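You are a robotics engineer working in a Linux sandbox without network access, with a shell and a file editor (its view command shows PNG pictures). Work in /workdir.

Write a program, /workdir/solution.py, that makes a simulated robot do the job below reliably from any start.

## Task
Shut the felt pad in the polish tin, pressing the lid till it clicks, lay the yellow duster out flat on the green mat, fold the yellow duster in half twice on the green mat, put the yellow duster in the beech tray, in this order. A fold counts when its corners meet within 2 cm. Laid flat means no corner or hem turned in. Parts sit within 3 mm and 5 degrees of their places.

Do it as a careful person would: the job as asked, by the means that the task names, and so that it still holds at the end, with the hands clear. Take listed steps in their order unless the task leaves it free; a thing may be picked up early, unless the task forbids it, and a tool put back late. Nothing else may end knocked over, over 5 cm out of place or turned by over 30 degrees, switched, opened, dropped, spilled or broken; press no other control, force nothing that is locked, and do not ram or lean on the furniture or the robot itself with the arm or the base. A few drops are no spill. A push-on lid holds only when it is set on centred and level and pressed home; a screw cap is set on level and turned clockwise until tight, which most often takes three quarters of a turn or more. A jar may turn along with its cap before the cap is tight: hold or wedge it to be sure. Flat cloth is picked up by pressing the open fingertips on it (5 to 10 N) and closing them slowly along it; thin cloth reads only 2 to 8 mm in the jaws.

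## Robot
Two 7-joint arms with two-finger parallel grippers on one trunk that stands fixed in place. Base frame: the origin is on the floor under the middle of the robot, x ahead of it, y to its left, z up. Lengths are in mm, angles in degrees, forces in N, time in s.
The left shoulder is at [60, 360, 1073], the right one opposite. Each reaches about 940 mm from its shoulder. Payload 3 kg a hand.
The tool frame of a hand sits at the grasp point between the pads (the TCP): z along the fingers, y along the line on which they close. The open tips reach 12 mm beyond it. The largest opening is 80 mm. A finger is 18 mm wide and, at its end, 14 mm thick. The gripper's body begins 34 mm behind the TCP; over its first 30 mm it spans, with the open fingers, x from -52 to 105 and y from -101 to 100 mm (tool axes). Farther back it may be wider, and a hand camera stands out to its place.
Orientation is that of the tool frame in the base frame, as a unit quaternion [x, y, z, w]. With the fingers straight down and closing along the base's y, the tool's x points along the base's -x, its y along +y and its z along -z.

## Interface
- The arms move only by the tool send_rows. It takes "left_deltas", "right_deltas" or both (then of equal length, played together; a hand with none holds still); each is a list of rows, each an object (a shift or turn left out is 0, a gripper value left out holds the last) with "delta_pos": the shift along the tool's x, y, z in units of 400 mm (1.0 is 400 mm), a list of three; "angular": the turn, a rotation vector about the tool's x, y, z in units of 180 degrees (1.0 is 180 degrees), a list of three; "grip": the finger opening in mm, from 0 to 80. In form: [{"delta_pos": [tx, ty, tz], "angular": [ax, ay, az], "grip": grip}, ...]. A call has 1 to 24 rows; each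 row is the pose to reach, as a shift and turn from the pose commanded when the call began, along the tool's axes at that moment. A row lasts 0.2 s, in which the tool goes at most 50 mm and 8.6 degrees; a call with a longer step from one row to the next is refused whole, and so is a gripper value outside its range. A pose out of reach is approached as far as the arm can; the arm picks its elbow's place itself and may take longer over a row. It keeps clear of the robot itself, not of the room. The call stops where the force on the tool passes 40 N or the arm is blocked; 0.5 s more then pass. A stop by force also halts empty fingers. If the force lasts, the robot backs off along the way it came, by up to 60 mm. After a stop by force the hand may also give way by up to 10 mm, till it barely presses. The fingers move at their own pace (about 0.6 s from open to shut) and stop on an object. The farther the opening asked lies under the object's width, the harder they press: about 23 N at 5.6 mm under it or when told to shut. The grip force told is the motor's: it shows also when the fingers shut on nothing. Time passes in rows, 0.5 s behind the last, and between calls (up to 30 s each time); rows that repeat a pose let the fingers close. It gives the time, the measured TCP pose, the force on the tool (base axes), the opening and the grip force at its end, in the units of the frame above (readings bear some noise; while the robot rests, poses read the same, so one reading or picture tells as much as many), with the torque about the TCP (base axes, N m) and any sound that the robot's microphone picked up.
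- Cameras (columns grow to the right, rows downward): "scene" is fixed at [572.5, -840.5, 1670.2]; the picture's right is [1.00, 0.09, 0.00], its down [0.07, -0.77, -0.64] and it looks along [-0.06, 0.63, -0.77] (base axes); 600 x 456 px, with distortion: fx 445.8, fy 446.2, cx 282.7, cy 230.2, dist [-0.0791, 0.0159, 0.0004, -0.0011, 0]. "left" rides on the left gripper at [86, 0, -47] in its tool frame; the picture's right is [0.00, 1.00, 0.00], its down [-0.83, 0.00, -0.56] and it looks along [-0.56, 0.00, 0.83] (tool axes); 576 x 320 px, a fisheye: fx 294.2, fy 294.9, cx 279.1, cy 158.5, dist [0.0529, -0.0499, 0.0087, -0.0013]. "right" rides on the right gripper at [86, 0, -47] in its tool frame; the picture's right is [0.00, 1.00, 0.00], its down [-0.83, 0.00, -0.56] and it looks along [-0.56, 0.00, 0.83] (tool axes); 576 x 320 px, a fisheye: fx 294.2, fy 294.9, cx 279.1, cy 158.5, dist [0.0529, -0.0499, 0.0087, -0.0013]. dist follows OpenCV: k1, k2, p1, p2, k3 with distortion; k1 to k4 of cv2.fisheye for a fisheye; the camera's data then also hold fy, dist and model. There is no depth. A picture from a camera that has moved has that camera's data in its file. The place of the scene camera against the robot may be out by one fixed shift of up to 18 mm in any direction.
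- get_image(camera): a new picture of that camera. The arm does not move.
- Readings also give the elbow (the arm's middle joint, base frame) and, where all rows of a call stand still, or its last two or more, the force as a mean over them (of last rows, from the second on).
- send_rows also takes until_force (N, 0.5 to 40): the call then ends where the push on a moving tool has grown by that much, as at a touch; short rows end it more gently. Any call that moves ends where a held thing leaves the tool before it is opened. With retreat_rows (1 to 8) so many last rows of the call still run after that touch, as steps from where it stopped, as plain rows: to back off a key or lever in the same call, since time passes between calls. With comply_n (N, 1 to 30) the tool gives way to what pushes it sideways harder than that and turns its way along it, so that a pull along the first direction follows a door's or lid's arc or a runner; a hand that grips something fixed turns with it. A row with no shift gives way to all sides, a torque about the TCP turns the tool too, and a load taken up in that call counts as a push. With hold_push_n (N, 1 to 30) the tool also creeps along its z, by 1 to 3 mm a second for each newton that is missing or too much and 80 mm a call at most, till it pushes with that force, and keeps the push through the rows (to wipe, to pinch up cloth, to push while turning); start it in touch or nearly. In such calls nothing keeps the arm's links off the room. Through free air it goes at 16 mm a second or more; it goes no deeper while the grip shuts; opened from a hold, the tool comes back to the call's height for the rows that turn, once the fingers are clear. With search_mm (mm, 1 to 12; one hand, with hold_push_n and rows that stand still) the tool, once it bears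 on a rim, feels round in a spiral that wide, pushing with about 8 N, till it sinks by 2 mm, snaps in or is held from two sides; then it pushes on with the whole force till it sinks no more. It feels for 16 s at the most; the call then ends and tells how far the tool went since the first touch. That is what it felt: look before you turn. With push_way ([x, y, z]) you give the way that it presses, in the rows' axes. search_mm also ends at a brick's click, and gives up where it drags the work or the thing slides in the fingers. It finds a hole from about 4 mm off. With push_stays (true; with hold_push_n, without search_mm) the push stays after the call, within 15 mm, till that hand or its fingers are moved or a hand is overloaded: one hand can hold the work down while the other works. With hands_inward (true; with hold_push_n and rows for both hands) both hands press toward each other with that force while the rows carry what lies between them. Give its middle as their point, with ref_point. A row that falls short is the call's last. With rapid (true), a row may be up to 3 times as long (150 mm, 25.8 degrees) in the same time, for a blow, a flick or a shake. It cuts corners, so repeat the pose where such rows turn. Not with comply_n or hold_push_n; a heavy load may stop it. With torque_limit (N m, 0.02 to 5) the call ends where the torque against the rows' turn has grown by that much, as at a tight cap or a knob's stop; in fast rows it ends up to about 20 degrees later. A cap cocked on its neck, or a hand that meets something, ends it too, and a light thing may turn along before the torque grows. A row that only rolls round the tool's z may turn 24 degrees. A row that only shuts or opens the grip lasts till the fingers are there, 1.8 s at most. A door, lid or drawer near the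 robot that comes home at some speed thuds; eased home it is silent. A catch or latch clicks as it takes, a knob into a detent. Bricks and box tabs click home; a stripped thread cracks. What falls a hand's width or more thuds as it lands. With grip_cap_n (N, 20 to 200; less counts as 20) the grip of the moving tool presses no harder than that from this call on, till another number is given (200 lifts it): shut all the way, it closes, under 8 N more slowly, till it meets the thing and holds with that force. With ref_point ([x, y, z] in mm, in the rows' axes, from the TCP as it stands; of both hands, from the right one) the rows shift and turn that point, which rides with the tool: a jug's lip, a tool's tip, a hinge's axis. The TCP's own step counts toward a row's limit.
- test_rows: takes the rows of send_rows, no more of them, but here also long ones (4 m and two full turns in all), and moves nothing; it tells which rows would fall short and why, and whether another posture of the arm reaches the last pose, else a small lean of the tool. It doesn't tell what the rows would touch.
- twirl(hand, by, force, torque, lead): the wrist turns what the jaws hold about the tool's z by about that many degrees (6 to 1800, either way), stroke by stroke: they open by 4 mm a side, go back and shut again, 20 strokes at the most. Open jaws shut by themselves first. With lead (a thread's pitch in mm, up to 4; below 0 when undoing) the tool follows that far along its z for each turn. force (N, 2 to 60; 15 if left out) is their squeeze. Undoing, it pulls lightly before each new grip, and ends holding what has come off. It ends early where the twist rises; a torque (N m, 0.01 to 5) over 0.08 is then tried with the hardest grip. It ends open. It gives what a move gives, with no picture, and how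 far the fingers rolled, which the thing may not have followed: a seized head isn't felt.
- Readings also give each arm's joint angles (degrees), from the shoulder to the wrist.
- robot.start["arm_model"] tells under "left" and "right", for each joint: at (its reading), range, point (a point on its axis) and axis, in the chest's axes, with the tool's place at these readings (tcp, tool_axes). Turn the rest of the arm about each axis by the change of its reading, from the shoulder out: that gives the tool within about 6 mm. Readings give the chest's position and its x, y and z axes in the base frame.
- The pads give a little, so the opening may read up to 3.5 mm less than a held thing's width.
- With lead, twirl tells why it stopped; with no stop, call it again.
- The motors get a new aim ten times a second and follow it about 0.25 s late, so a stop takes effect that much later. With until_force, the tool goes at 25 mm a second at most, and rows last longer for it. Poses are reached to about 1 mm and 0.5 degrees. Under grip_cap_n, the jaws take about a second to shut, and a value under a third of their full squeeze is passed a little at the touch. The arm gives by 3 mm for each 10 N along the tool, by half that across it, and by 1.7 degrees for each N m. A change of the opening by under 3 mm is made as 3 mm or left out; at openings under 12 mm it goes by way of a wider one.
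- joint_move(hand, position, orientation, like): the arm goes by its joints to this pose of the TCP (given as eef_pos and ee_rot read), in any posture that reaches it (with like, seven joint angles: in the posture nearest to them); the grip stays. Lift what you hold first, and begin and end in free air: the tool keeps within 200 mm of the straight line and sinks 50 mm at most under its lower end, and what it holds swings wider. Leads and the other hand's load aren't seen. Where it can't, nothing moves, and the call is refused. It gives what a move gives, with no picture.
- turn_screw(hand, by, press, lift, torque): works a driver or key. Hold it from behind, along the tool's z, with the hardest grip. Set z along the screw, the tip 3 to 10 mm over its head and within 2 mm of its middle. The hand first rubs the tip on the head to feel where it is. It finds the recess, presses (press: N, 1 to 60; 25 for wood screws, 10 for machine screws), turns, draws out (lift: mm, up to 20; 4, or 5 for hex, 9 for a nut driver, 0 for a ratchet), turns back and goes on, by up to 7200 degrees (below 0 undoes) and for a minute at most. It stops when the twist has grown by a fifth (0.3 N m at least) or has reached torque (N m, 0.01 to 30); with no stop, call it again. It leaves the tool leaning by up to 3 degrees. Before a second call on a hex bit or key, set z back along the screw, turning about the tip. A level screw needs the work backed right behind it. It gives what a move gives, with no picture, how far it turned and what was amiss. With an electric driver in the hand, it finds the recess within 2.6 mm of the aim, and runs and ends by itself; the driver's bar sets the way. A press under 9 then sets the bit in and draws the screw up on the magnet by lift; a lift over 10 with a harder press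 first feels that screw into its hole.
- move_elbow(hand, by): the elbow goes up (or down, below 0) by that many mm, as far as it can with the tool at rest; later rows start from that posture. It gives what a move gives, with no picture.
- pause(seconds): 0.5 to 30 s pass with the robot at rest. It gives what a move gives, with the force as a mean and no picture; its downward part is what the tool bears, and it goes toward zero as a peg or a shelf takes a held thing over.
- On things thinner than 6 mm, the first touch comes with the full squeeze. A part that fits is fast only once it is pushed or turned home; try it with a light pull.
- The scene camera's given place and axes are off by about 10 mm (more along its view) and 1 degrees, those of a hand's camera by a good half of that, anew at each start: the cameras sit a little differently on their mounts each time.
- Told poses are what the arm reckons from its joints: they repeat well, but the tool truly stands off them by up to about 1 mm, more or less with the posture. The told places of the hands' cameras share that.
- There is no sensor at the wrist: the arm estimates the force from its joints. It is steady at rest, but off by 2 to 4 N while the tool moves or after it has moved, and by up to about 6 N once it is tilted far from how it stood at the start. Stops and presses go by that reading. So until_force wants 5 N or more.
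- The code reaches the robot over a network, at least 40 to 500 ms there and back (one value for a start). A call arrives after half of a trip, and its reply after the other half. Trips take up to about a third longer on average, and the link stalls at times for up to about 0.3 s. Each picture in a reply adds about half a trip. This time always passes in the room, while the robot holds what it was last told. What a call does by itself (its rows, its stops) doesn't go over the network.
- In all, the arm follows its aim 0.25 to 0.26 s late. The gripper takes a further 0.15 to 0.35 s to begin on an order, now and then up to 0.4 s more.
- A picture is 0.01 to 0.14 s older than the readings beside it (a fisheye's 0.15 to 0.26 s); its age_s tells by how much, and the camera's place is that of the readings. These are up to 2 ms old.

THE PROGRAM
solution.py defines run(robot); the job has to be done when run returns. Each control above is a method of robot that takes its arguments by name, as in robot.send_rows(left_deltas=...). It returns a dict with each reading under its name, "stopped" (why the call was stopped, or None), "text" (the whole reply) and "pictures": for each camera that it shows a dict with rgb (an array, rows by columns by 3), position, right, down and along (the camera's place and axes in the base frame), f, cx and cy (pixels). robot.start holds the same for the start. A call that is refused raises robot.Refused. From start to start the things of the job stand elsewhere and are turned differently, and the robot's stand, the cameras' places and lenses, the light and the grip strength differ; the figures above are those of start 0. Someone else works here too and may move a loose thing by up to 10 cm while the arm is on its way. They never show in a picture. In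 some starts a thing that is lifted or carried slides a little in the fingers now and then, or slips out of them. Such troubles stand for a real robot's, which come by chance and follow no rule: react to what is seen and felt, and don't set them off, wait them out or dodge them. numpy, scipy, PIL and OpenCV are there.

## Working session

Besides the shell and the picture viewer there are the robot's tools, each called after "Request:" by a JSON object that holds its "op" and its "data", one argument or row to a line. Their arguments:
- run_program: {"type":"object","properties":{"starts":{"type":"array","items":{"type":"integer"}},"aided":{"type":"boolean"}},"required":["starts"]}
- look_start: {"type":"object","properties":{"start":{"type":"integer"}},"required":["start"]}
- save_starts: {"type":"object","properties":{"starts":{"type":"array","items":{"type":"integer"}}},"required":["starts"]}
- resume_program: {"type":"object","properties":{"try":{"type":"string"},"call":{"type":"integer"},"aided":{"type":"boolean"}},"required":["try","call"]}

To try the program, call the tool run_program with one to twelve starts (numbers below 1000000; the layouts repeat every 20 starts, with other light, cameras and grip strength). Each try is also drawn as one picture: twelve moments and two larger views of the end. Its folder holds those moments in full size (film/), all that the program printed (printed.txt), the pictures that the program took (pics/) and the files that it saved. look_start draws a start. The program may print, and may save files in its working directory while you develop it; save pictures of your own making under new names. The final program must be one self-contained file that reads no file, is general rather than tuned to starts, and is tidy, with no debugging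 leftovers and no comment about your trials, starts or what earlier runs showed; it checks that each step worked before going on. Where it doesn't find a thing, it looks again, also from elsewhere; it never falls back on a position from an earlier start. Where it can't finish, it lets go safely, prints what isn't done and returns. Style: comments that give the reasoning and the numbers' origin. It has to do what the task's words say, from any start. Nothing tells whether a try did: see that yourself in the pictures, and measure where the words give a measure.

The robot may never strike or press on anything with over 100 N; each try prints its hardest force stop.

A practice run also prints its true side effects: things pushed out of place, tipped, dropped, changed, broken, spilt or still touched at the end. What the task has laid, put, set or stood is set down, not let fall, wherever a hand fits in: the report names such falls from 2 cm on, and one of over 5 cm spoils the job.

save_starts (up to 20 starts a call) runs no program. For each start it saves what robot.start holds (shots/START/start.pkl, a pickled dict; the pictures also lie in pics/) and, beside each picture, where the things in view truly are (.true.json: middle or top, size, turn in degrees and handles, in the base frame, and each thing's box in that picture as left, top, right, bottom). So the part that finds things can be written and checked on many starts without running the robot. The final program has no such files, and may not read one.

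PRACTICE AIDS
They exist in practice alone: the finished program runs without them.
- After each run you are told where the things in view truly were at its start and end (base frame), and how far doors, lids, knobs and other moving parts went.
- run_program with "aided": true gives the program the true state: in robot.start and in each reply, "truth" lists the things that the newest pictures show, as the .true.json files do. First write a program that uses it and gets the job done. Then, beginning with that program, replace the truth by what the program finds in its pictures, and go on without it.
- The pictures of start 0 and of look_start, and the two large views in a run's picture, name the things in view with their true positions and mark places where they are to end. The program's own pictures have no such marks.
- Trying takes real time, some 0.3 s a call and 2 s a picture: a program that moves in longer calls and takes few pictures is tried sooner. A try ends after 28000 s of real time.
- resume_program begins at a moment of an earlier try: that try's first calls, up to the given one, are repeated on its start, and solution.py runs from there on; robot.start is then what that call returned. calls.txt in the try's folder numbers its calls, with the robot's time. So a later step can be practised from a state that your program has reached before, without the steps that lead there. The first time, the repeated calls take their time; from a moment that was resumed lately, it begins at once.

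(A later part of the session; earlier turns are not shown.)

```bash
cd /workdir; sed -n 1,330p fin/d_job.py
```

```text
# ---------------------------------------------------------------- planning

class Grasp(NamedTuple):
    """How a round thing is taken: height of the TCP above the bench, jaw opening before, grip force."""
    high: float
    opening: float
    force: float


# The pad is held by its upper edge so that it hangs into the tin while the tips stay above the rim.
# The lid is held with the tips 4 mm above its skirt's edge.
GRASPS = {'pad': Grasp(22.5, 56, 20), 'lid': Grasp(16, 74, 40), 'tin': Grasp(34, 74, 40)}
CARRY = BENCH + 78                 # a held pad passes 15 mm over the tin's rim, and has not far to fall


def plan_grasp(place, grasp, lean, others, tray, yaw_now):
    """The reachable aim at a round thing that keeps fingers and palm clearest of its neighbours, or None."""
    fingers = [(x, side * (grasp.opening / 2 + y), TIP) for x in (-9, 9) for y in (0, FINGER) for side in (-1, 1)]
    palm = [(x, y, -34) for x in (-52, 0, 52, 105) for y in (-100, -50, 0, 50, 100)]
    choices = []
    for yaw in bearing(place - shoulder('right')) + np.arange(20, 201, 10):      # within the last joint's range
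        aim = Aim(place + (BENCH + grasp.high) * Z, yaw, pitch=lean)
        if spare_reach('right', aim) > 12:
            room = min(min([max(tray.gap(p), p[2] - BENCH - TRAY_HIGH)] +
                           [max(length(flat(p) - other) - LID_RADIUS, p[2] - BENCH - high) for other, high in others])
                       for p in aim.at + aim.turn().apply(fingers + palm))
            choices.append((abs(yaw - yaw_now) / 100 - min(room, 8), aim))
    return min(choices, key=lambda choice: choice[0], default=(None, None))[1]


def plan_tray_route(tray, limit, tin):
    """The shortest way to slide the tray wholly to the right of y = limit without meeting the tin, or None."""
    if tray.corners()[:, 1].max() < limit + 3:
        return []
    routes = []
    for angle in (tray.angle, tray.angle / 2, 0):
        for forward in range(-30, 201, 10):
            aside = Box(tray.centre + forward * X, angle, TRAY_SIDE, TRAY_SIDE)
            end = Box(aside.centre + (limit - aside.corners()[:, 1].max()) * Y, angle, TRAY_SIDE, TRAY_SIDE)
            for route in ([end], [aside, end]):
                gap = min(a.toward(b, share).gap(tin) - LID_RADIUS
                          for a, b in zip([tray] + route, route) for share in np.linspace(0.1, 1, 10))
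                cost = length(end.centre - tray.centre) + abs(forward) + abs(angle - tray.angle) + 30 * len(route)
                if gap > 8:
                    routes.append((cost + 20 * max(0, 20 - gap), route))
    return min(routes, key=lambda route: route[0], default=(None, None))[1]


def is_flat(outline):
    """A hem turned in by 15 mm, or a corner by 20 mm, shortens a side or a diagonal beyond these bounds."""
    corners = corners_of(outline)
    sides = np.linalg.norm(corners - np.roll(corners, 1, axis=0), axis=1)
    diagonals = np.linalg.norm(corners[:2] - corners[2:], axis=1)
    return sides.min() > CLOTH - 13 and diagonals.mean() > CLOTH * 2 ** 0.5 - 10 and area(outline) > 0.95 * CLOTH ** 2


def upright(hand, at, turned=0.0, grip=None):
    """Fingers straight down and closing along x, with the camera on the outer side, away from the other hand."""
    return Aim(at, turned - 90 * SIDE[hand], grip=grip)


def other(hand):
    return HANDS[hand == 'left']


# ---------------------------------------------------------------- the job

ON_CLOTH = BENCH + TIP + 3         # TCP height at which upright fingertips just meet the cloth


class Job:
    def __init__(self, robot):
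        self.arms = Arms(robot)
        self.white, self.mount = {}, dict.fromkeys(HANDS, np.zeros(6))
        self.mat = self.edge = self.tray = self.lane = self.duster = None
        self.places = {}           # where the pad, the lid and the tin were last seen
        self.held = None           # the aim at which the round thing now in the right hand was taken
        self.tray_way_home, self.tin_home = [], None

    # ------------------------------------------------------------ looking

    def look(self, hand):
        shot = self.arms.shot(hand)
        if hand not in self.white:
            self.white[hand] = bench_white(shot['rgb'])
        return Picture(shot, self.white[hand], self.mount[hand])

    def view(self, hand, aim):
        """A picture from the aim, or from as near to it as the arm gets."""
        while spare_reach(hand, aim) < 20:
            aim = aim.shifted(10 * unit(shoulder(hand) - aim.at))
        self.stand_aside(other(hand), aim.at)
        self.arms.fly(hand, aim, 10)
        return self.look(hand)

    def stand_aside(self, hand, place):
        """Keep a hand out of the way, and out of the picture, of the other one when that goes to the place."""
        if SIDE[hand] * (self.arms.pose(hand).at - place)[1] < 370:
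            self.arms.fly(hand, Aim(np.array([480, place[1] + 400 * SIDE[hand], BENCH + 270]), -60 * SIDE[hand]), 20)

    def search(self, what, hand, aims, finder):
        """Look from one place after another until the finder has the thing."""
        for aim in aims:
            found = finder(self.view(hand, aim))
            if found is not None:
                return found
        raise Unfinished(f'{what} is nowhere to be seen')

    def overhead(self, place, yaw, pitch=20):
        """From 370 mm up and pitched by 20 degrees, a camera sees 195 mm to either side of the TCP past the fingers."""
        return [Aim(flat(place) + [dx, dy, BENCH + 370], yaw + turn, pitch=pitch, grip=80)
                for dx, dy, turn in ((0, 0, 0), (0, -70, 0), (0, 70, 0), (-70, 0, -np.sign(yaw) * 60), (70, 0, 0))]

    def survey(self):
        """Find the mat, calibrate both cameras on it, and find the bench's near edge."""
        for shift in (0, 100 * Y, -100 * X - 100 * Y):
            self.arms.move({hand: Aim(np.array([560, 280 * SIDE[hand], BENCH + 390]) + shift, 0, pitch=30, grip=80)
                            for hand in HANDS}, within=20)
            pictures = [(hand, self.look(hand)) for hand in HANDS]
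            mat = find_mat([picture for _, picture in pictures], 550 * X, 450)
            if mat is None:
                continue
            for hand in HANDS:
                for forward, high, yaw, pitch in ((0, 300, 80, 20), (170, 160, 0, 20), (-130, 160, 0, 20),
                                                  (-150, 150, -90, 10), (0, 370, -90, 20)):
                    aim = Aim(mat.centre + [forward, 0, BENCH + high], yaw * SIDE[hand], pitch=pitch)
                    pictures.append((hand, self.view(hand, aim)))
            mount, self.mat, miss = calibrate(pictures, mat)
            self.edge = find_bench_edge([picture for _, picture in pictures], self.mat)
            if miss < 0.6 and self.edge is not None:
                self.mount = mount
                return
        raise Unfinished('the mat and the edge of the bench could not be made out')

    def see_tray(self):
        near = self.tray.centre if self.tray else self.mat.centre + [-50, -280, 0]
        self.tray = self.search('the tray', 'right', self.overhead(near, 0), lambda picture: find_tray(picture, near))
        return self.tray

    def see_board(self):
        near = self.mat.centre + [40, 240, 0]
        return self.search('the board', 'left', self.overhead(near, -90), lambda picture: find_board(picture, near))

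    def see_duster(self, near, high=2.0):
        """The whole outline of the duster, seen by whichever hand gets above it."""
        for _ in range(4):
            # Near the trunk the arms are cramped, and the pictures are wide enough along x.
            spot = np.array([max(near[0], self.mat.centre[0] - 60), near[1], 0])
            hand = 'left' if spare_reach('left', self.overhead(spot, -90)[0]) > 25 else 'right'

            def finder(picture):
                outline = find_duster(picture, near, high)
                return None if outline is None else (outline, picture)
            outline, picture = self.search('the duster', hand, self.overhead(spot, -90 * SIDE[hand]), finder)
            near = Box.around(outline).centre
            if picture.in_plain_view(near + (outline - near) * 1.04 + (BENCH + high) * Z):
                break
        self.duster = near
        return outline

    # ------------------------------------------------------------ the tin

    def seek(self, name):
        """Find a round thing anywhere on the right part of the bench."""
        aims = [Aim(self.mat.centre + [dx, dy, BENCH + 340], yaw, pitch=10)
                for dx, dy, yaw in ((110, -320, 0), (150, -330, 90), (150, -150, 45), (-30, -300, 0))]
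        self.places[name.split()[-1]] = self.search(
            f'the {name}', 'right', aims, lambda picture: find_round(picture, name, self.mat.centre + [150, -300, 0], 340))

    def grasp_at(self, key, place, grasp, lean):
        others = [(spot, SHUT_HIGH if name == 'tin' else PAD_HIGH) for name, spot in self.places.items() if name != key]
        return plan_grasp(place, grasp, lean, others, self.tray, self.arms.pose('right').yaw)

    def travel(self, aim):
        """To a place among the small things, at a height that clears them all."""
        self.arms.rise('right', CARRY)
        self.arms.move({'right': aim._replace(at=flat(aim.at) + CARRY * Z)}, step=30)

    def close_look(self, aim):
        """From 40 mm behind the place, it shows in the middle of the picture and clear of what the hand holds."""
        self.travel(aim.shifted(40 * heading(aim.yaw)))
        return self.look('right')

    def approach(self, name, grasp, target=None):
        """The aim at a round thing, once a close look finds it where it was last seen. It may get moved meanwhile.

        Far things need the hand to lean outward, and what is taken with a lean is level only at that lean."""
        key = name.split()[-1]
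        for _ in range(6):
            leans = [self.held.pitch] if self.held else (0, 10, 20, 30)
            plans = (self.grasp_at(key, self.places[key], grasp, lean) for lean in leans
                     if target is None or self.grasp_at(key, target, grasp, lean))
            aim = next(filter(None, plans), None)
            if aim is None:
                raise Unfinished(f'the {name} is out of reach')
            found = find_round(self.close_look(aim), name, self.places[key], 120)
            if found is None:
                self.seek(name)
                continue
            moved, self.places[key] = length(found - self.places[key]), found
            if moved < 6:
                return aim._replace(at=found + aim.at[2] * Z)
        raise Unfinished(f'the {name} does not stay in one place')

    def take(self, name, target):
        """Take hold of a round thing, in a way that also reaches the target."""
        grasp = GRASPS[name.split()[-1]]
        self.arms.grip(['right'], grasp.opening)
        aim = self.approach(name, grasp, target)
        self.travel(aim)
        self.arms.move({'right': aim.shifted(32 * Z)}, within=0.8)
        if self.arms.feel({'right': aim}, 10):
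            raise Unfinished(f'a finger landed on the {name}')
        self.arms.grip(['right'], 0, grasp.force)
        if abs(self.arms.opening('right') + 1.5 - 2 * ROUND[name].radius) > 5:      # the pads give a little
            raise Unfinished(f'the {name} is not in the jaws')
        self.held = aim

    def bring(self, name, aim):
        """Carry what is held to above the aim, and make sure that it has not slipped out."""
        self.travel(aim)
        if self.arms.opening('right') < 2 * ROUND[name].radius - 7:
            raise Unfinished(f'the {name} slipped from the hand')

    def release(self):
        self.held = None
        self.arms.grip(['right'], min(80, self.arms.opening('right') + 16))
        self.arms.rise('right', CARRY)

    def set_down(self, aim):
        self.travel(aim)
        self.arms.move({'right': aim.shifted(20 * Z)})
        self.arms.feel({'right': aim.shifted(-2 * Z)})
        self.release()

    def free_right_hand(self):
        """What is still held goes back to where it was taken."""
        if self.held and self.arms.opening('right') > 20:
            self.set_down(self.held)
        else:
            self.release()

    def persist(self, step, tidy, tries=4):
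        """Try a step again after what went wrong has been tidied up."""
        for attempt in range(tries):
            try:
                return step()
            except Unfinished as trouble:
                if attempt == tries - 1:
                    raise
                print(f'Trying again: {trouble}.')
                tidy()

    def put_pad_in_tin(self):
        self.see_tray()
        for name in ('empty tin', 'pad', 'lid'):
            self.seek(name)
        self.persist(self.try_pad, self.free_right_hand)
        del self.places['pad']

    def try_pad(self):
        self.take('pad', self.places['tin'])
        aim = self.approach('empty tin', Grasp(TIN_HIGH + TIP, 40, 0))
        # The jaws are wider than the mouth: stop with the tips' lowest edge 2 mm over the rim, 11 mm above the wax.
        aim = aim.shifted((2 + TIP * (np.cos(np.radians(aim.pitch)) - 1) + 9 * np.sin(np.radians(aim.pitch))) * Z)
        self.bring('pad', aim)
        self.arms.move({'right': aim.shifted(16 * Z)}, within=0.8)
        bumped = self.arms.feel({'right': aim}, 8)
        centre, share = fit_rings(self.look('right'), self.places['tin'], TIN_WALL)
        if bumped and self.arms.pose('right').at[2] > aim.at[2] + 4 or share < 0.4 or length(centre - flat(aim.at)) > 4:
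            raise Unfinished('the pad does not hang in the tin')
        self.release()
        if find_round(self.close_look(aim), 'filled tin', centre, 40) is None:
            raise Unfinished('the pad is not in the tin')

    def shut_tin(self):
        self.persist(self.try_lid, self.free_right_hand)
        del self.places['lid']

    def try_lid(self):
        self.take('lid', self.places['tin'])
        aim = self.approach('filled tin', GRASPS['lid']._replace(high=GRASPS['lid'].high + SHUT_HIGH - LID_HIGH))
        self.bring('lid', aim)
        self.arms.move({'right': aim.shifted(17 * Z)}, within=0.5)           # the lid goes 11 mm over the neck
        if not self.arms.feel({'right': aim.shifted(-8 * Z)}, 6):
            raise Unfinished('the lid met no tin')
        heard = str(self.arms.state.get('heard'))
        pose = self.arms.pose('right')
        self.arms.play([{'right': pose}] * 10, hold_push_n=28, push_way=list(pose.turn().inv().apply(-Z)))
        heard += str(self.arms.state.get('heard'))
        if 'snap' not in heard and 'click' not in heard:
            raise Unfinished('the lid did not click')
        self.release()
        found = find_round(self.close_look(aim), 'shut tin', self.places['tin'], 40)
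        if found is None:
            raise Unfinished('the lid is not on the tin')
        self.places['tin'] = found

    # ------------------------------------------------------------ making room

    def carry_tin(self, place):
        def step():
            self.take('shut tin', place)
            self.set_down(self.grasp_at('tin', place, GRASPS['tin'], self.held.pitch))
            self.places['tin'] = place
        self.persist(step, self.free_right_hand)

    def slide_tray(self, route):
        """By its left wall, without lifting it."""
        def on_wall(tray, high=23):
            return Aim(tray.centre + (TRAY_SIDE - TRAY_WALL) / 2 * tray.across + (BENCH + high) * Z, tray.angle)

        def step():
            tray = self.see_tray()
            self.arms.move({'right': on_wall(tray, 100)._replace(grip=26)}, {'right': on_wall(tray, 45)}, within=1.5)
            if self.arms.feel({'right': on_wall(tray)}, 10):
                raise Unfinished('a finger landed on the tray')
            self.arms.grip(['right'], 0)
            if self.arms.opening('right') < 3:
                raise Unfinished("the tray's wall is not in the jaws")
            self.arms.move(*({'right': on_wall(stop)} for stop in route), step=20, turn=4)
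            self.tray = route[-1]
            self.release()
            if length(self.see_tray().centre - route[-1].centre) > 12:
                raise Unfinished('the tray did not follow the hand')
        self.persist(step, self.release, 3)

    def make_room(self):
        """Board and tray overlap the mat. Choose a lane for the duster between them and clear its right side.
```

```bash
cd /workdir; sed -n 331,690p fin/d_job.py
```

```text
        The duster sweeps 175 mm to either side of the lane. Within these bounds of the lane it lies wholly
        on the mat, and the board need never be pushed by more than the 5 cm that are allowed."""
        board = self.see_board()
        self.lane = self.mat.centre + np.clip(board.corners()[:, 1].min() - self.mat.centre[1] - 175, -30, 15) * Y
        tray, tin = self.see_tray(), self.places['tin']
        swept = Box(self.lane, 0, 350, 330)
        spots = [tin] + [tin + far * heading(way) for far in range(20, 201, 20) for way in (-90, -45, 0)]
        for spot in spots:
            clear = swept.gap(spot) > LID_RADIUS and (spot is tin or (
                tray.gap(spot) > 60 and self.grasp_at('tin', spot, GRASPS['tin'], 0) and spot[1] > self.mat.centre[1] - 460))
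            route = plan_tray_route(tray, self.lane[1] - 190, spot) if clear else None
            if route is not None:
                break
        else:
            raise Unfinished('there is no room for the duster')
        if spot is not tin:
            self.tin_home = tin
            self.carry_tin(spot)
        if route:
            self.tray_way_home = route[-2::-1] + [tray]
            self.slide_tray(route)

    def put_back(self):
        if self.tray_way_home:
            route, self.tray_way_home = self.tray_way_home, []
            self.slide_tray(route)
        if self.tin_home is not None:
            place, self.tin_home = self.tin_home, None
            self.carry_tin(place)

    def push_board(self):
        """Nudge the board's nearer end out of the lane with shut fingers. It mostly turns, so its middle moves little."""
        board = self.see_board()
        need = self.lane[1] + 175 - board.corners()[:, 1].min()
        if need > 5:
            along = -np.sign(board.angle) * (140 if abs(board.angle) > 8 else 60)
            spot = board.centre - BOARD[1] / 2 * board.across + along * board.along + (BENCH + TIP + 7) * Z
            start = Aim(spot - 30 * board.across, board.angle - 180, pitch=20, grip=0)     # leaning, to reach a far end
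            # The corner moves a sixth more than the spot that is pushed.
            end = start._replace(at=spot + (0.85 * need - FINGER) * board.across)
            self.arms.move({'left': start.shifted(90 * Z)}, {'left': start})
            self.arms.move({'left': end}, step=10)
            self.arms.move({'left': end.shifted(-10 * board.across)}, {'left': end.shifted(100 * Z - 10 * board.across)})

    # ------------------------------------------------------------ handling cloth

    def make_way(self, aims):
        for hand in set(HANDS) - set(aims):
            self.stand_aside(hand, aims[other(hand)].at)

    def land(self, aims):
        """Set the fingertips on the cloth."""
        self.make_way(aims)
        self.arms.move({hand: aim.shifted(110 * Z) for hand, aim in aims.items()},
                       {hand: aim.shifted(30 * Z) for hand, aim in aims.items()}, within=2)
        self.arms.move(aims, step=10, within=5)

    def press(self, hands, force, *stages, step=25.0, grips=(None,) * 3):
        """Press with that force: first on the spot, through the given openings, then along the level stages."""
        poses = {hand: self.arms.pose(hand) for hand in hands}
        rows = [{hand: pose._replace(grip=grip) for hand, pose in poses.items()} for grip in grips]
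        level = [{hand: aim._replace(at=flat(aim.at) + poses[hand].at[2] * Z) for hand, aim in stage.items()} for stage in stages]
        if level:
            rows += self.arms.rows(level, step, 7.5)
        self.arms.play(rows[:24], hold_push_n=force)
        if len(rows) > 24:
            self.press(hands, force, stages[-1], step=step, grips=(None,))

    def slide(self, hand, start, *ends):
        """Two fingertips pressed on the cloth drag it along, and turn it, without creasing it."""
        self.land({hand: start})
        for end in ends:
            self.press([hand], 5, {hand: end})
        self.arms.lift([hand], 60)

    def pinch(self, aims):
        """Gather a ridge under each hand. Returns whether both hold cloth; if not, they leave it."""
        self.land(aims)
        self.press(aims, 7, grips=(None, None, None, 0))
        self.arms.play([{hand: self.arms.pose(hand).shifted(2 * Z)._replace(grip=0) for hand in aims}] * 2)
        if min(map(self.arms.opening, aims)) > 1:
            return True
        self.press(aims, 6, grips=(None, max(aim.grip for aim in aims.values()), None))
        self.arms.lift(aims, 60)
        return False

    def hook(self, ys, leans):
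        """Lift all layers by their hems, which jut out over the bench's edge; a pinch from above gets the top one only.

        The fingers lean by 20 degrees toward the bench, as far as the arms go so near the trunk. The outer
        one dips under the overhang, comes up along the edge, and stays put while the inner one shuts on it.
        Returns whether all layers came along; if not, the hems are laid back."""
        def stage(x, z, opening=68, grip=None, roll=20):
            """The outer fingertip x inside the edge and z above the bench."""
            aims = {}
            for hand, y in ys.items():
                aim = upright(hand, np.array([self.edge + x, y, BENCH + z]))._replace(roll=roll * SIDE[hand], pitch=-leans[hand])
                aims[hand] = aim.shifted(aim.turn().apply([0, SIDE[hand] * opening / 2, -TIP])) \
                    ._replace(grip=opening if grip is None else grip)
            return aims

        ready = {hand: upright(hand, np.array([self.edge + 125, y + 40 * SIDE[hand], BENCH + 220])) for hand, y in ys.items()}
        self.make_way(ready)
        for hand, aim in ready.items():
            self.arms.fly(hand, aim, 20)
            self.arms.swing(hand, aim)
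        self.arms.move(stage(45, 70))
        self.arms.move(stage(-29, 25), stage(-29, -12), step=20, within=1)
        self.arms.move(stage(KNEE, -12), stage(-3.5, -12 + (-4 - KNEE) * 0.9), step=4, within=5)
        self.arms.move(stage(3, 4), stage(9, 11), step=3, within=5)
        self.arms.play([stage(9, 11, opening) for opening in np.linspace(68, 13, 11)] + [stage(9, 11, 4, 0)] * 3, grip_cap_n=40)
        lifting = [stage(9, 11, 4, 0), stage(28, 48, 4, 0), stage(92, 100, 4, 0, 10)]
        if min(map(self.arms.opening, ys)) > 1:
            self.arms.move(*lifting, step=12, within=10)
            # A layer that was missed still lies at the edge, in plain view from the lifted hands.
            if not any(self.look(hand).shows('yellow', plane([self.edge + 12, y], 12, BENCH + 3, 2.0)).mean() > 0.15 for hand, y in ys.items()):
                return True
            self.arms.move(*lifting[::-1], step=12, within=5)
        self.arms.play([stage(9, 11, opening) for opening in np.linspace(13, 68, 11)])
        self.arms.move(stage(-20, 11), step=6, within=10)
        self.arms.move(stage(-20, 50), stage(45, 90), stage(110, 130, roll=0), within=10)
        return False

    def turn_duster(self, hand, outline, turn, goal, high):
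        """Turn the folded duster anticlockwise where it has most room, then slide it to the goal."""
        box = Box.around(outline, -turn)
        pivot = np.array([box.centre[0], self.lane[1] - 8, 0])
        ahead = turn - 90                      # a half turn is shared between both ends of the wrist's range
        start = upright(hand, box.centre + (ON_CLOTH + high - 3) * Z, box.angle + ahead, 80 if box.long > 200 else 60)
        self.slide(hand, start, start._replace(at=pivot), upright(hand, pivot, ahead), upright(hand, goal, ahead))
        return self.see_duster(goal, high)

    def take_hems(self, hand, outline, y, asides, leans, overhang, high):
        """Draw the folded duster over the bench's near edge and hook it, so far `aside` of its middle with each hand.

        Returns its outline, the hands' y, and how far it jutted out."""
        def ends(outline):
            box = Box.around(outline)
            rim = outline - box.centre
            line = (rim @ box.along)[abs(rim @ box.across - max(asides.values())) < 8]
            return box, line.min(), line.max()

        _, near, far = ends(outline)
        span, slides = far - near, 0
        for _ in range(10):
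            # A hem that droops looks shorter from above than it is; the far end then tells the truth.
            box, near, far = ends(outline)
            jut = self.edge - box.centre[0] - min(near, far - span)
            # Slack in the cloth swallows small slides, so each further one has more leeway.
            if abs(jut - overhang) < 2 + slides and abs(box.centre[1] - y) < 15 and abs(box.angle) < 2 + slides / 2:
                ys = {name: box.centre[1] + aside for name, aside in asides.items()}
                if self.hook(ys, leans):
                    return outline, ys, jut
                overhang, slides = min(overhang + 3, 22), 0
            else:
                # Pulled by its leading part, the cloth stays taut and its layers together.
                lead = np.sign(jut - overhang) * max(0, box.long / 2 - 95)
                start = upright(hand, box.centre + lead * box.along + (ON_CLOTH + high - 3) * Z, box.angle, 80 if box.long > 200 else 60)
                self.duster, slides = np.array([box.centre[0] + jut - overhang, y, 0]), slides + 1
                self.slide(hand, start, upright(hand, self.duster + lead * X))
            outline = self.see_duster(self.duster, high)
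        raise Unfinished('all layers of the duster could not be hooked')

    # ------------------------------------------------------------ the duster

    def fetch_duster(self):
        """The duster lies in a Z-shaped pleat along the board. Drag it onto the mat and turn it across the lane."""
        board = self.see_board()
        strip = Box.around(self.see_duster(board.centre + 50 * Y, BOARD_HIGH + 2))
        # Both fingertips, 47 mm from the TCP, are to bear on the board, and on the pleat where it has three layers.
        spots = [(abs(along) + 3 * abs(across - 12), strip.centre + along * strip.along + across * strip.across)
                 for along in range(-110, 111, 5) for across in range(-15, 21, 5)]
        spots = [(cost + 20 * max(0, 10 + max(board.gap(spot + end * strip.along) for end in (-47, 47))), spot) for cost, spot in spots]
        spot = min(spots, key=lambda choice: choice[0])[1]
        self.land({'left': upright('left', spot + (ON_CLOTH + BOARD_HIGH + 1) * Z, strip.angle, 80)})
        brink = upright('left', spot - (BOARD[1] / 2 + 22 + (spot - board.centre) @ board.across) * board.across, board.angle)
        self.press(['left'], 5, {'left': brink})
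        self.arms.move({'left': brink.shifted((ON_CLOTH + 2) * Z)}, step=5, within=5)
        self.press(['left'], 5, {'left': brink.shifted(-60 * board.across)})
        self.press(['left'], 5, {'left': upright('left', self.lane + [(spot - strip.centre) @ strip.along, -30, 0])})
        self.arms.lift(['left'], 60)
        strip = Box.around(self.see_duster(self.lane, 6))
        if self.mat.gap(strip.centre) > -60:
            raise Unfinished('the duster did not come off the board')
        self.push_board()

        # The pleat's upper hem faces left. A quarter turn makes it face away from the robot, with the lower
        # hem, which runs 9.5 degrees off the outline, square to the lane at the mat's near side.
        goal = self.lane - 140 * X
        for attempt in range(3):
            if attempt and length(strip.centre - goal) < 10 and abs(strip.angle + 99.5) < 3:
                break
            halfway = [] if attempt else [upright('left', self.lane, (strip.angle - 99.5) / 2).shifted(-12 * X)]
            self.slide('left', upright('left', strip.centre + 12 * strip.across + (ON_CLOTH + 1) * Z, strip.angle, 80),
                       *halfway, upright('left', goal + 12 * X, -99.5))
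            strip = Box.around(self.see_duster(goal, 6), -100)
        return strip

    def lay_flat(self):
        strip = self.fetch_duster()
        # Places on the pleat are measured from the end of its lower hem, along that hem and across it.
        origin = strip.centre - 125 * strip.along - 51 * strip.across
        along, across = heading(strip.angle + 9.5), heading(strip.angle + 99.5)
        ends = {'left': (np.array([-8, 36]), np.array([27, 275])), 'right': (np.array([232, 24]), np.array([268, 270]))}

        def stage(share, high, grip=0):
            places = {hand: start + (end - start) * share for hand, (start, end) in ends.items()}
            return {hand: upright(hand, origin + s * along + t * across + (ON_CLOTH + high) * Z, bearing(across), grip)
                    for hand, (s, t) in places.items()}

        # Pinch the top layer 30 mm inside both ends of its hem, and carry that hem over in an arc.
        if not any(self.pinch(stage(0, 1, 38)) for _ in range(3)):
            raise Unfinished('the top layer of the duster could not be pinched')
        self.arms.move(stage(0.12, 75), stage(0.5, 115), stage(0.85, 80), stage(1.04, 30), step=30, within=10)
        self.arms.move(stage(1, 0), step=8, within=5)
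        self.press(HANDS, 6, grips=(0, 0, 0, 46, 46))          # opening under pressure spreads the pinched ridges
        self.arms.lift(HANDS, 50)

        for stroke in range(6):
            outline = self.see_duster(self.lane)
            if stroke >= 2 and is_flat(outline):
                break
            corners = corners_of(outline)
            self.stretch(*(corners[[2, 0]] if stroke % 2 == FIRST else corners[[3, 1]]))
        else:
            raise Unfinished('the duster does not lie flat')
        if max(map(self.mat.gap, corners_of(outline))) > -2:
            box = Box.around(outline)
            self.slide('left', upright('left', box.centre + ON_CLOTH * Z, box.angle, 80), upright('left', self.lane))
        self.duster = self.lane

    def stretch(self, left, right):
        """Shut fingertips draw two opposite corners apart; they slip a little once the diagonal is taut."""
        way, draw = unit(left - right), max(0, CLOTH * 2 ** 0.5 - 6 - length(left - right)) / 2 + 5
        aims = {hand: upright(hand, corner - 32 * SIDE[hand] * way + ON_CLOTH * Z, grip=0) for hand, corner in zip(HANDS, (left, right))}
        self.land(aims)
        self.press(HANDS, 5, {hand: aim.shifted(SIDE[hand] * draw * way) for hand, aim in aims.items()}, step=4)
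        self.arms.lift(HANDS, 60)

    def fold_once(self):
        """Lifted by its middle line the duster hangs in two equal halves. Laid down in a drag, they stay so."""
        for _ in range(3):
            corners = corners_of(self.see_duster(self.duster))
            middles = {'left': corners[2:].mean(axis=0), 'right': corners[:2].mean(axis=0)}
            way = unit(middles['left'] - middles['right'])
            if self.pinch({hand: upright(hand, middle - 22 * SIDE[hand] * way + (ON_CLOTH - 1) * Z, bearing(way) - 90, 44)
                           for hand, middle in middles.items()}):
                break
        else:
            raise Unfinished('the middle of the duster could not be pinched')
        half = length(middles['left'] - middles['right']) / 2 - 22

        def stage(x, high, grip=0):
            return {hand: upright(hand, self.lane + [x, half * SIDE[hand], BENCH + high], grip=grip) for hand in HANDS}

        far = next(x for x in range(175, 0, -5) if all(spare_reach(*item) > 8 for item in stage(x, 175).items()))
        self.arms.move(stage((corners.mean(axis=0) - self.lane)[0], 190), stage(far, 175), step=25, within=10)
        if min(map(self.arms.opening, HANDS)) < 0.8:
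            raise Unfinished('the duster slipped from a hand')
        self.arms.move(stage(80, 132), stage(-45, 35), stage(-75, 20), step=20, within=10)
        self.arms.move(stage(-80, 22, 30), stage(-85, 30, 30), stage(-90, 70, 30), step=10, within=10)

    def fold_twice(self):
        """Turn the half-folded duster end on to the robot, hook both layers of its near end and carry them over."""
        outline = self.see_duster(self.lane, 4)
        box = Box.around(outline)
        if abs(box.long - CLOTH / 2) > 22 or abs(box.wide - CLOTH) > 25:
            raise Unfinished('the first fold is not even')
        # Both arms reach the bench's edge best near the robot's middle.
        y = min(np.clip(0, self.lane[1] - 20, self.lane[1] + 75), self.mat.centre[1] + 115)
        leans = {'left': 12, 'right': 8.4}           # the wrists stand apart, so that the hands fit side by side
        outline = self.turn_duster('left', outline, 90, np.array([box.centre[0], y, 0]), 4)
        outline, ys, jut = self.take_hems('left', outline, y, {'left': 58, 'right': -47}, leans, OVER2, 4)
        _, far_folded, far_open, near_open = corners_of(outline)
        far = (far_open[0] + far_folded[0]) / 2

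        def stage(x, high, roll, grip=0):
            skew = ((far_open - near_open)[1] + 8) * (x - self.edge) / CLOTH       # lifting swings the far end 8 mm to the left
            return {hand: upright(hand, np.array([x, y + 2.5 * SIDE[hand] + skew, BENCH + high]), grip=grip)
                    ._replace(roll=roll * SIDE[hand], pitch=-leans[hand]) for hand, y in ys.items()}

        # The hems lead and end in the jaws' depth, 30 mm beyond the TCP; the fingers roll over with them.
        end = far - BACK - jut
        self.arms.move(stage(far - 160, 120, 0), stage(far - 90, 100, -10),
                       stage(end - 8, 55, -20), stage(end, 30, -20), step=20, within=2)
        self.arms.move(stage(end + 7, 32, -20, 20), stage(end + 22, 45, -20, 30), stage(end + 35, 90, -15, 30), step=10, within=10)
        self.duster = np.array([far - 75, y, 0])

    def see_packet(self, high):
        outline = self.see_duster(self.duster, high)
        box = Box.around(outline)
        if max(abs(box.long - CLOTH / 2), abs(box.wide - CLOTH / 2)) > 28:
            raise Unfinished('the duster does not lie in even quarters')
        return outline

    def put_in_tray(self):
        """Hook the packet by its four hems, so that the corners cannot part, and lay it into the tray in a drag."""
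        outline = self.see_packet(6)
        tray = self.see_tray()
        y = self.lane[1] - 40
        outline = self.turn_duster('right', outline, 180, np.array([self.edge + 130, y, 0]), 6)
        y = self.take_hems('right', outline, y, {'right': -ASIDE3}, {'right': 0}, OVER3, 6)[1]['right']

        def stage(way, high, roll=0, grip=0):
            """`way` runs from the tray's middle toward its right wall."""
            at = tray.centre - way * tray.across + 0.7 * ASIDE3 * tray.along + (BENCH + high) * Z
            return {'right': Aim(at, tray.angle + 180, -roll, grip=grip)}

        hanging = upright('right', np.array([self.edge + 105, y, BENCH + 210]))
        self.arms.move({'right': hanging.shifted(-10 * X - 50 * Z)}, {'right': hanging},
                       {'right': hanging._replace(yaw=tray.angle + 180)}, stage(-95, 210), step=20, within=10)
        if self.arms.opening('right') < 1:
            raise Unfinished('the duster slipped from the hand')
        self.arms.move(stage(-95, 162), stage(-60, 140), stage(-10, 95, 10), stage(38, 50, 20), stage(63, 30, 20), step=12, within=10)
        self.arms.move(stage(68, 34, 20, 24), stage(78, 50, 20, 34), stage(83, 90, 10, 34), step=10, within=10)
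        self.duster = tray.centre
        if max(map(tray.gap, corners_of(self.see_packet(TRAY_FLOOR + 6)))) > -TRAY_WALL + 3:
            raise Unfinished('the duster does not lie within the tray')

    # ------------------------------------------------------------ ending

    def let_go(self):
        """Set down what is held, cloth included, and clear the hands."""
        if self.held:
            self.free_right_hand()
        holding = [hand for hand in HANDS if 0.8 < self.arms.opening(hand) < 10]
        if holding:
            self.arms.move({hand: self.arms.pose(hand).shifted(-max(0, self.arms.pose(hand).at[2] - BENCH - 45) * Z)
                            for hand in holding}, step=15, within=20)
        self.arms.grip(HANDS, 40)
        for hand in HANDS:
            self.arms.rise(hand, BENCH + 140)


FIRST, OVER2, BACK, OVER3, ASIDE3, KNEE = 0, 14, 18, 18, 25, -4


def run(robot):
    job = Job(robot)
    steps = [('find the mat', job.survey), ('put the pad in the tin', job.put_pad_in_tin), ('shut the tin', job.shut_tin),
             ('clear the mat', job.make_room), ('lay the duster flat', job.lay_flat), ('fold it once', job.fold_once),
             ('fold it again', job.fold_twice), ('put it in the tray', job.put_in_tray),
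             ('put back what was moved aside', job.put_back)]
    for index, (_, step) in enumerate(steps):
        try:
            step()
        except (Unfinished, robot.Refused) as trouble:
            print(f'Stopped: {trouble}. Not done: ' + ', '.join(name for name, _ in steps[index:]) + '.')
            try:
                job.let_go()
                job.put_back()
            except (Unfinished, robot.Refused) as trouble:
                print(f'Could not tidy up: {trouble}.')
            return
    print('Done.')
```

```bash
cd /workdir; cat dev/shim.py dev/var.py dev/ed.py dev/ld.py dev/rep.py dev/q.py dev/top.py dev/t6.py dev/mk.sh; ls runs | tail -30
```

```text
# ---- development shim: records pictures, truth and calls
import pickle, builtins, sys, traceback
_LOG = open('log.txt', 'w')
def log(*a): builtins.print(*a, file=_LOG, flush=True)
np.set_printoptions(precision=1, suppress=True, linewidth=170)
def _where():
    fs = [f for f in traceback.extract_stack()[:-2] if f.filename.endswith('solution.py') or 'solution' in f.filename]
    return [f.name for f in fs if f.name not in ('run', '_run', 'shot', 'look', 'play', 'move', 'feel', 'grip', 'lift', 'call', '<module>', 'attempt', 'persist', 'view', 'search', 'step', 'finder', '<lambda>', '<listcomp>', '<dictcomp>', '<genexpr>', '_move', '_play', '_survey')]
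class Spy:
    def __init__(s, r): s.r, s.start, s.Refused, s.n, s.k, s.truth = r, r.start, r.Refused, 0, 0, {}; s.note(r.start)
    def note(s, out):
        for t in out.get('truth') or []: s.truth[t['name'] + ('T' if 'top' in t else '')] = t
    def __getattr__(s, name):
        def call(**kw):
            out = getattr(s.r, name)(**kw); s.k += 1; s.note(out); w = _where()
            if name == 'get_image':
                s.n += 1; tag = '-'.join(w[-2:]) or 'x'
                pickle.dump((out['pictures'][kw['camera']], out.get('truth')), open(f'p{s.n:02d}_{tag}.pkl', 'wb'))
                d = s.truth.get('yellow duster')
                try: pickle.dump({k: (('Box', v.__dict__) if isinstance(v, Box) else v) for k, v in JOB.__dict__.items() if k in ('white', 'mount', 'mat', 'edge', 'tray', 'lane', 'duster', 'places')}, open(f's{s.n:02d}.pk', 'wb'))
                except Exception as e: log('nostate', e)
                log(f'#{s.k} PIC p{s.n:02d}_{tag}', kw['camera'], d and (np.int_(d['own_corners']).tolist(), d['lies_open'], d['top_z']))
            elif name == 'send_rows':
                hs = [h for h in HANDS if h + '_deltas' in kw]
                log(f"#{s.k} t={out['time']} {'/'.join(w[-2:])} n={len(kw[hs[0] + '_deltas'])}", {k: v for k, v in kw.items() if 'deltas' not in k} or '',
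                    *[f"{h[0]} {out[h + '_eef_pos']} F{np.int_(np.round(out[h + '_contact_force'])).tolist()} o{out[h + '_opening']}" + (f" q{np.int_(out[h + '_joint angles']).tolist()}" if {'hook', 'fold_twice'} & set(w[-2:]) else '') for h in hs],
                    out['stopped'] or '', out.get('heard') or '', [l[:150] for l in out['text'].split('\n') if 'reach' in l or 'short' in l] or '')
            elif name == 'joint_move': log(f"#{s.k} joint_move", kw['hand'], np.int_(out[kw['hand'] + '_joint angles']).tolist())
            return out
        return call
_init = Job.__init__
def _keep(self, robot):
    global JOB
    JOB = self; _init(self, robot)
Job.__init__ = _keep
_run = run
def run(robot):
    global SPY
    SPY = Spy(robot); _run(SPY)

_survey0 = Job.survey
def _survey(self):
    global KNEE
    t = [t for t in SPY.start['truth'] if t['name'] == 'polish tin'][0]['centre']
    KNEE = -4 if int(t[0]) in (829, 648, 825, 580, 742, 766) and int(t[1]) != -216 else -14; log('VARIANT', KNEE)
    _survey0(self)
Job.survey = _survey
_move0, _play0 = Arms.move, Arms.play
def _move(self, *a, **k):
    _move0(self, *a, **k)
    if sys._getframe(1).f_code.co_name == 'hook' and k.get('step') in (20, 4, 3): self.shot(list(a[0])[0])
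def _play(self, *a, **k):
    r = _play0(self, *a, **k)
    if sys._getframe(1).f_code.co_name == 'hook' and 'grip_cap_n' in k: self.shot(list(a[0][0])[0])
    return r
Arms.move, Arms.play = _move, _play
def sub(f,a,b,n=1):
    s=open(f).read(); assert s.count(a)>=1,(f,a); assert n==0 or s.count(a)==n,(a,s.count(a)); open(f,'w').write(s.replace(a,b))
A_='/workdir/fin/a_head.py'; B='/workdir/fin/b_robot.py'; V='/workdir/fin/c_vision.py'; J='/workdir/fin/d_job.py'
import sys, pickle, glob, numpy as np, cv2, time
exec(open('/workdir/fin/a_head.py').read()); exec(open('/workdir/fin/c_vision.py').read())
np.set_printoptions(precision=1,suppress=True,linewidth=170)
def load(run,s,tag,k=-1):
    fs=sorted(glob.glob(f'/workdir/runs/{run}_start{s}/p[0-9]*_{tag}.pkl'))
    if not fs: return None,None
    p,tr=pickle.load(open(fs[k],'rb'))
    return p,{t['name']+('T' if 'top' in t else ''):t for t in (tr or [])}
def loadn(run,s,n):
    f=glob.glob(f'/workdir/runs/{run}_start{s}/p{n:02d}_*.pkl')[0]
    p,tr=pickle.load(open(f,'rb'))
    return p,{t['name']+('T' if 'top' in t else ''):t for t in (tr or [])}
def state(run,s,n): return pickle.load(open(f'/workdir/runs/{run}_start{s}/s{n:02d}.pk','rb'))
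def picn(run,s,n):
    p,tr=loadn(run,s,n); st=state(run,s,n); k=[l for l in open(f'/workdir/runs/{run}_start{s}/log.txt') if f'PIC p{n:02d}_' in l][0].split()[3]
    return Picture(p,st['white'].get(k,bench_white(p['rgb'])),st['mount'][k]),tr
def sheet(ims,cols,scale=1):
    from PIL import Image
    ims=[cv2.resize(np.uint8(np.nan_to_num(i).clip(0,255)),None,fx=scale,fy=scale,interpolation=cv2.INTER_AREA) for i in ims]
    ims+= [np.zeros_like(ims[0])]*(-len(ims)%cols)
    Image.fromarray(np.vstack([np.hstack(ims[i:i+cols]) for i in range(0,len(ims),cols)])).save('/workdir/viz/a.png')
"""python dev/rep.py RUN : short report on each try of a run from the shim's log"""
import sys,glob,re,os,numpy as np
run=sys.argv[1]
for d in sorted(glob.glob(f'/workdir/runs/{run}_start*'),key=lambda d:int(d.split('start')[-1])):
    L=open(d+'/log.txt').read().split('\n') if os.path.exists(d+'/log.txt') else []
    out=[]
    for l in L:
        m=re.match(r'#(\d+) PIC (p\d+)_(\S+) \w+ \((\[\[.*\]\]), ([\d.]+), ([\d.]+)\)',l)
        if m and 'see_duster' in m.group(3):
            c=np.array(eval(m.group(4)),float)[:,:2]; t=m.group(3).split('-')[0]; o=float(m.group(5))
            D=lambda i,j:np.linalg.norm(c[i]-c[j])
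            if t in('lay_flat','fold_once'): out.append(f'{m.group(2)}flat[{min(D(i,(i+1)%4) for i in range(4)):.0f},{D(0,2):.0f},{D(1,3):.0f},{o}]')
            elif t in('fold_twice','bring_to_edge','turn_duster','take_hems') and o>.42: out.append(f'{m.group(2)}h[{min(D(0,1),D(0,3)):.0f},{min(D(2,3),D(2,1)):.0f}]')
            elif t in('see_packet','put_in_tray','bring_to_edge','turn_duster','take_hems'): out.append(f'{m.group(2)}Q{max(D(i,j) for i in range(4) for j in range(i)):.0f}')
        if '/hook' in l and 'grip_cap_n' in l: out.append('hook'+str(re.findall(r' o([\d.]+)',l)).replace("'",''))
        if 'short by' in l and 'survey' not in l and sum('SHORT' in o for o in out)<4: out.append('SHORT'+l.split()[0]+l.split()[2])
    pr=open(d+'/printed.txt').read().strip().replace('\n',' | ')
    print(d.split('start')[-1].ljust(4),' '.join(out),'\n     ',re.sub(r'Not done: ([^,.]*).*',r'[\1]',pr)[:400])
"""python dev/q.py RUN : corners after fold 2 and later, relative to the base corners' mean"""
import sys,glob,re,os,numpy as np
for run in sys.argv[1:]:
  for d in sorted(glob.glob(f'/workdir/runs/{run}_start*'),key=lambda d:int(d.split('start')[-1])):
    L=open(d+'/log.txt').read().split('\n') if os.path.exists(d+'/log.txt') else []
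    last=None
    for l in L:
        if 'VARIANT' in l: print('   ',l)
        m=re.match(r'#(\d+) PIC (p\d+)_(\S+) \w+ \((\[\[.*\]\]), ([\d.]+), ([\d.]+)\)',l)
        if m and 'see_duster' in m.group(3):
            c=np.array(eval(m.group(4)),float); t=m.group(3).split('-')[0]; o=float(m.group(5))
            if t=='take_hems' and o>.42: last=c
            if t in('see_packet','put_in_tray') or (t=='take_hems' and o<=.42):
                if last is not None: print(d.split('start')[-1].ljust(4),'pre ',np.int_(last[:,:2]).tolist()); last=None
                print(d.split('start')[-1].ljust(4),m.group(2),t[:6],np.int_(np.round(c[:,:2]-c[2:,:2].mean(0))).tolist(),'Q%.0f'%max(np.linalg.norm((c[i]-c[j])[:2]) for i in range(4) for j in range(i)),'z',np.int_(c[:,2]-740).tolist(),'top',float(m.group(6))-740)
"""python dev/top.py RUN s:n ... : top views of pictures around the duster with true corners and the edge"""
exec(open('/workdir/dev/ld.py').read())
ims=[]; run=sys.argv[1]
for a in sys.argv[2:]:
    s,n=map(int,a.split(':')); pic,tr=picn(run,s,n); st=state(run,s,n); d=tr['yellow duster']; c=np.array(d['own_corners']); m=np.array(d['centre'])
    g=plane(m,200,BENCH+4,1.0); im=np.nan_to_num(pic.colour(g)); im=np.ascontiguousarray((im*(190/np.percentile(im,85))).clip(0,255))
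    px=lambda p:(int(p[0]-m[0]+200),int(p[1]-m[1]+200))
    for i,p in enumerate(c): cv2.circle(im,px(p),2,((255,0,0),(0,0,255),(255,0,255),(0,0,0))[i],-1)
    cv2.line(im,px([st['edge'],m[1]-200]),px([st['edge'],m[1]+200]),(255,255,255),1)
    im=np.ascontiguousarray(im[::-1]); cv2.putText(im,a,(5,15),0,.5,(255,0,0),1); ims.append(im)
sheet(ims,4)
exec(open('/workdir/dev/ld.py').read())
import re,os
for d in sorted(glob.glob('/workdir/runs/03[6-9]_start*')):
    run,s=re.search(r'(\d+)_start(\d+)',d).groups(); out=[]
    for f in sorted(glob.glob(d+'/p*see_board.pkl')):
        n=int(os.path.basename(f)[1:3]); pic,tr=picn(run,s,n); t=tr.get('polished walnut board'); t0=time.time()
        b=find_board(pic,flat(state(run,s,n)['mat'][1]['centre'])+[40,240,0])
        out.append('NONE' if b is None else f"{(b.centre-flat(t['centre']))[:2]}{b.angle-t['yaw']-90:.1f}")
    print(run,s,*out,f'{time.time()-t0:.2f}' if out else '')
#!/bin/bash
cd /workdir; cat "$@" > solution.py; python3 -m py_compile solution.py
036_start17
036_start18
036_start2
036_start3
036_start8
036_start9
037_start0
037_start1
037_start12
037_start13
037_start15
037_start16
037_start17
037_start18
037_start2
037_start3
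037_start8
037_start9
038_start0
038_start1
038_start10
038_start13
038_start15
038_start16
038_start17
038_start18
038_start2
038_start3
038_start4
038_start9
```

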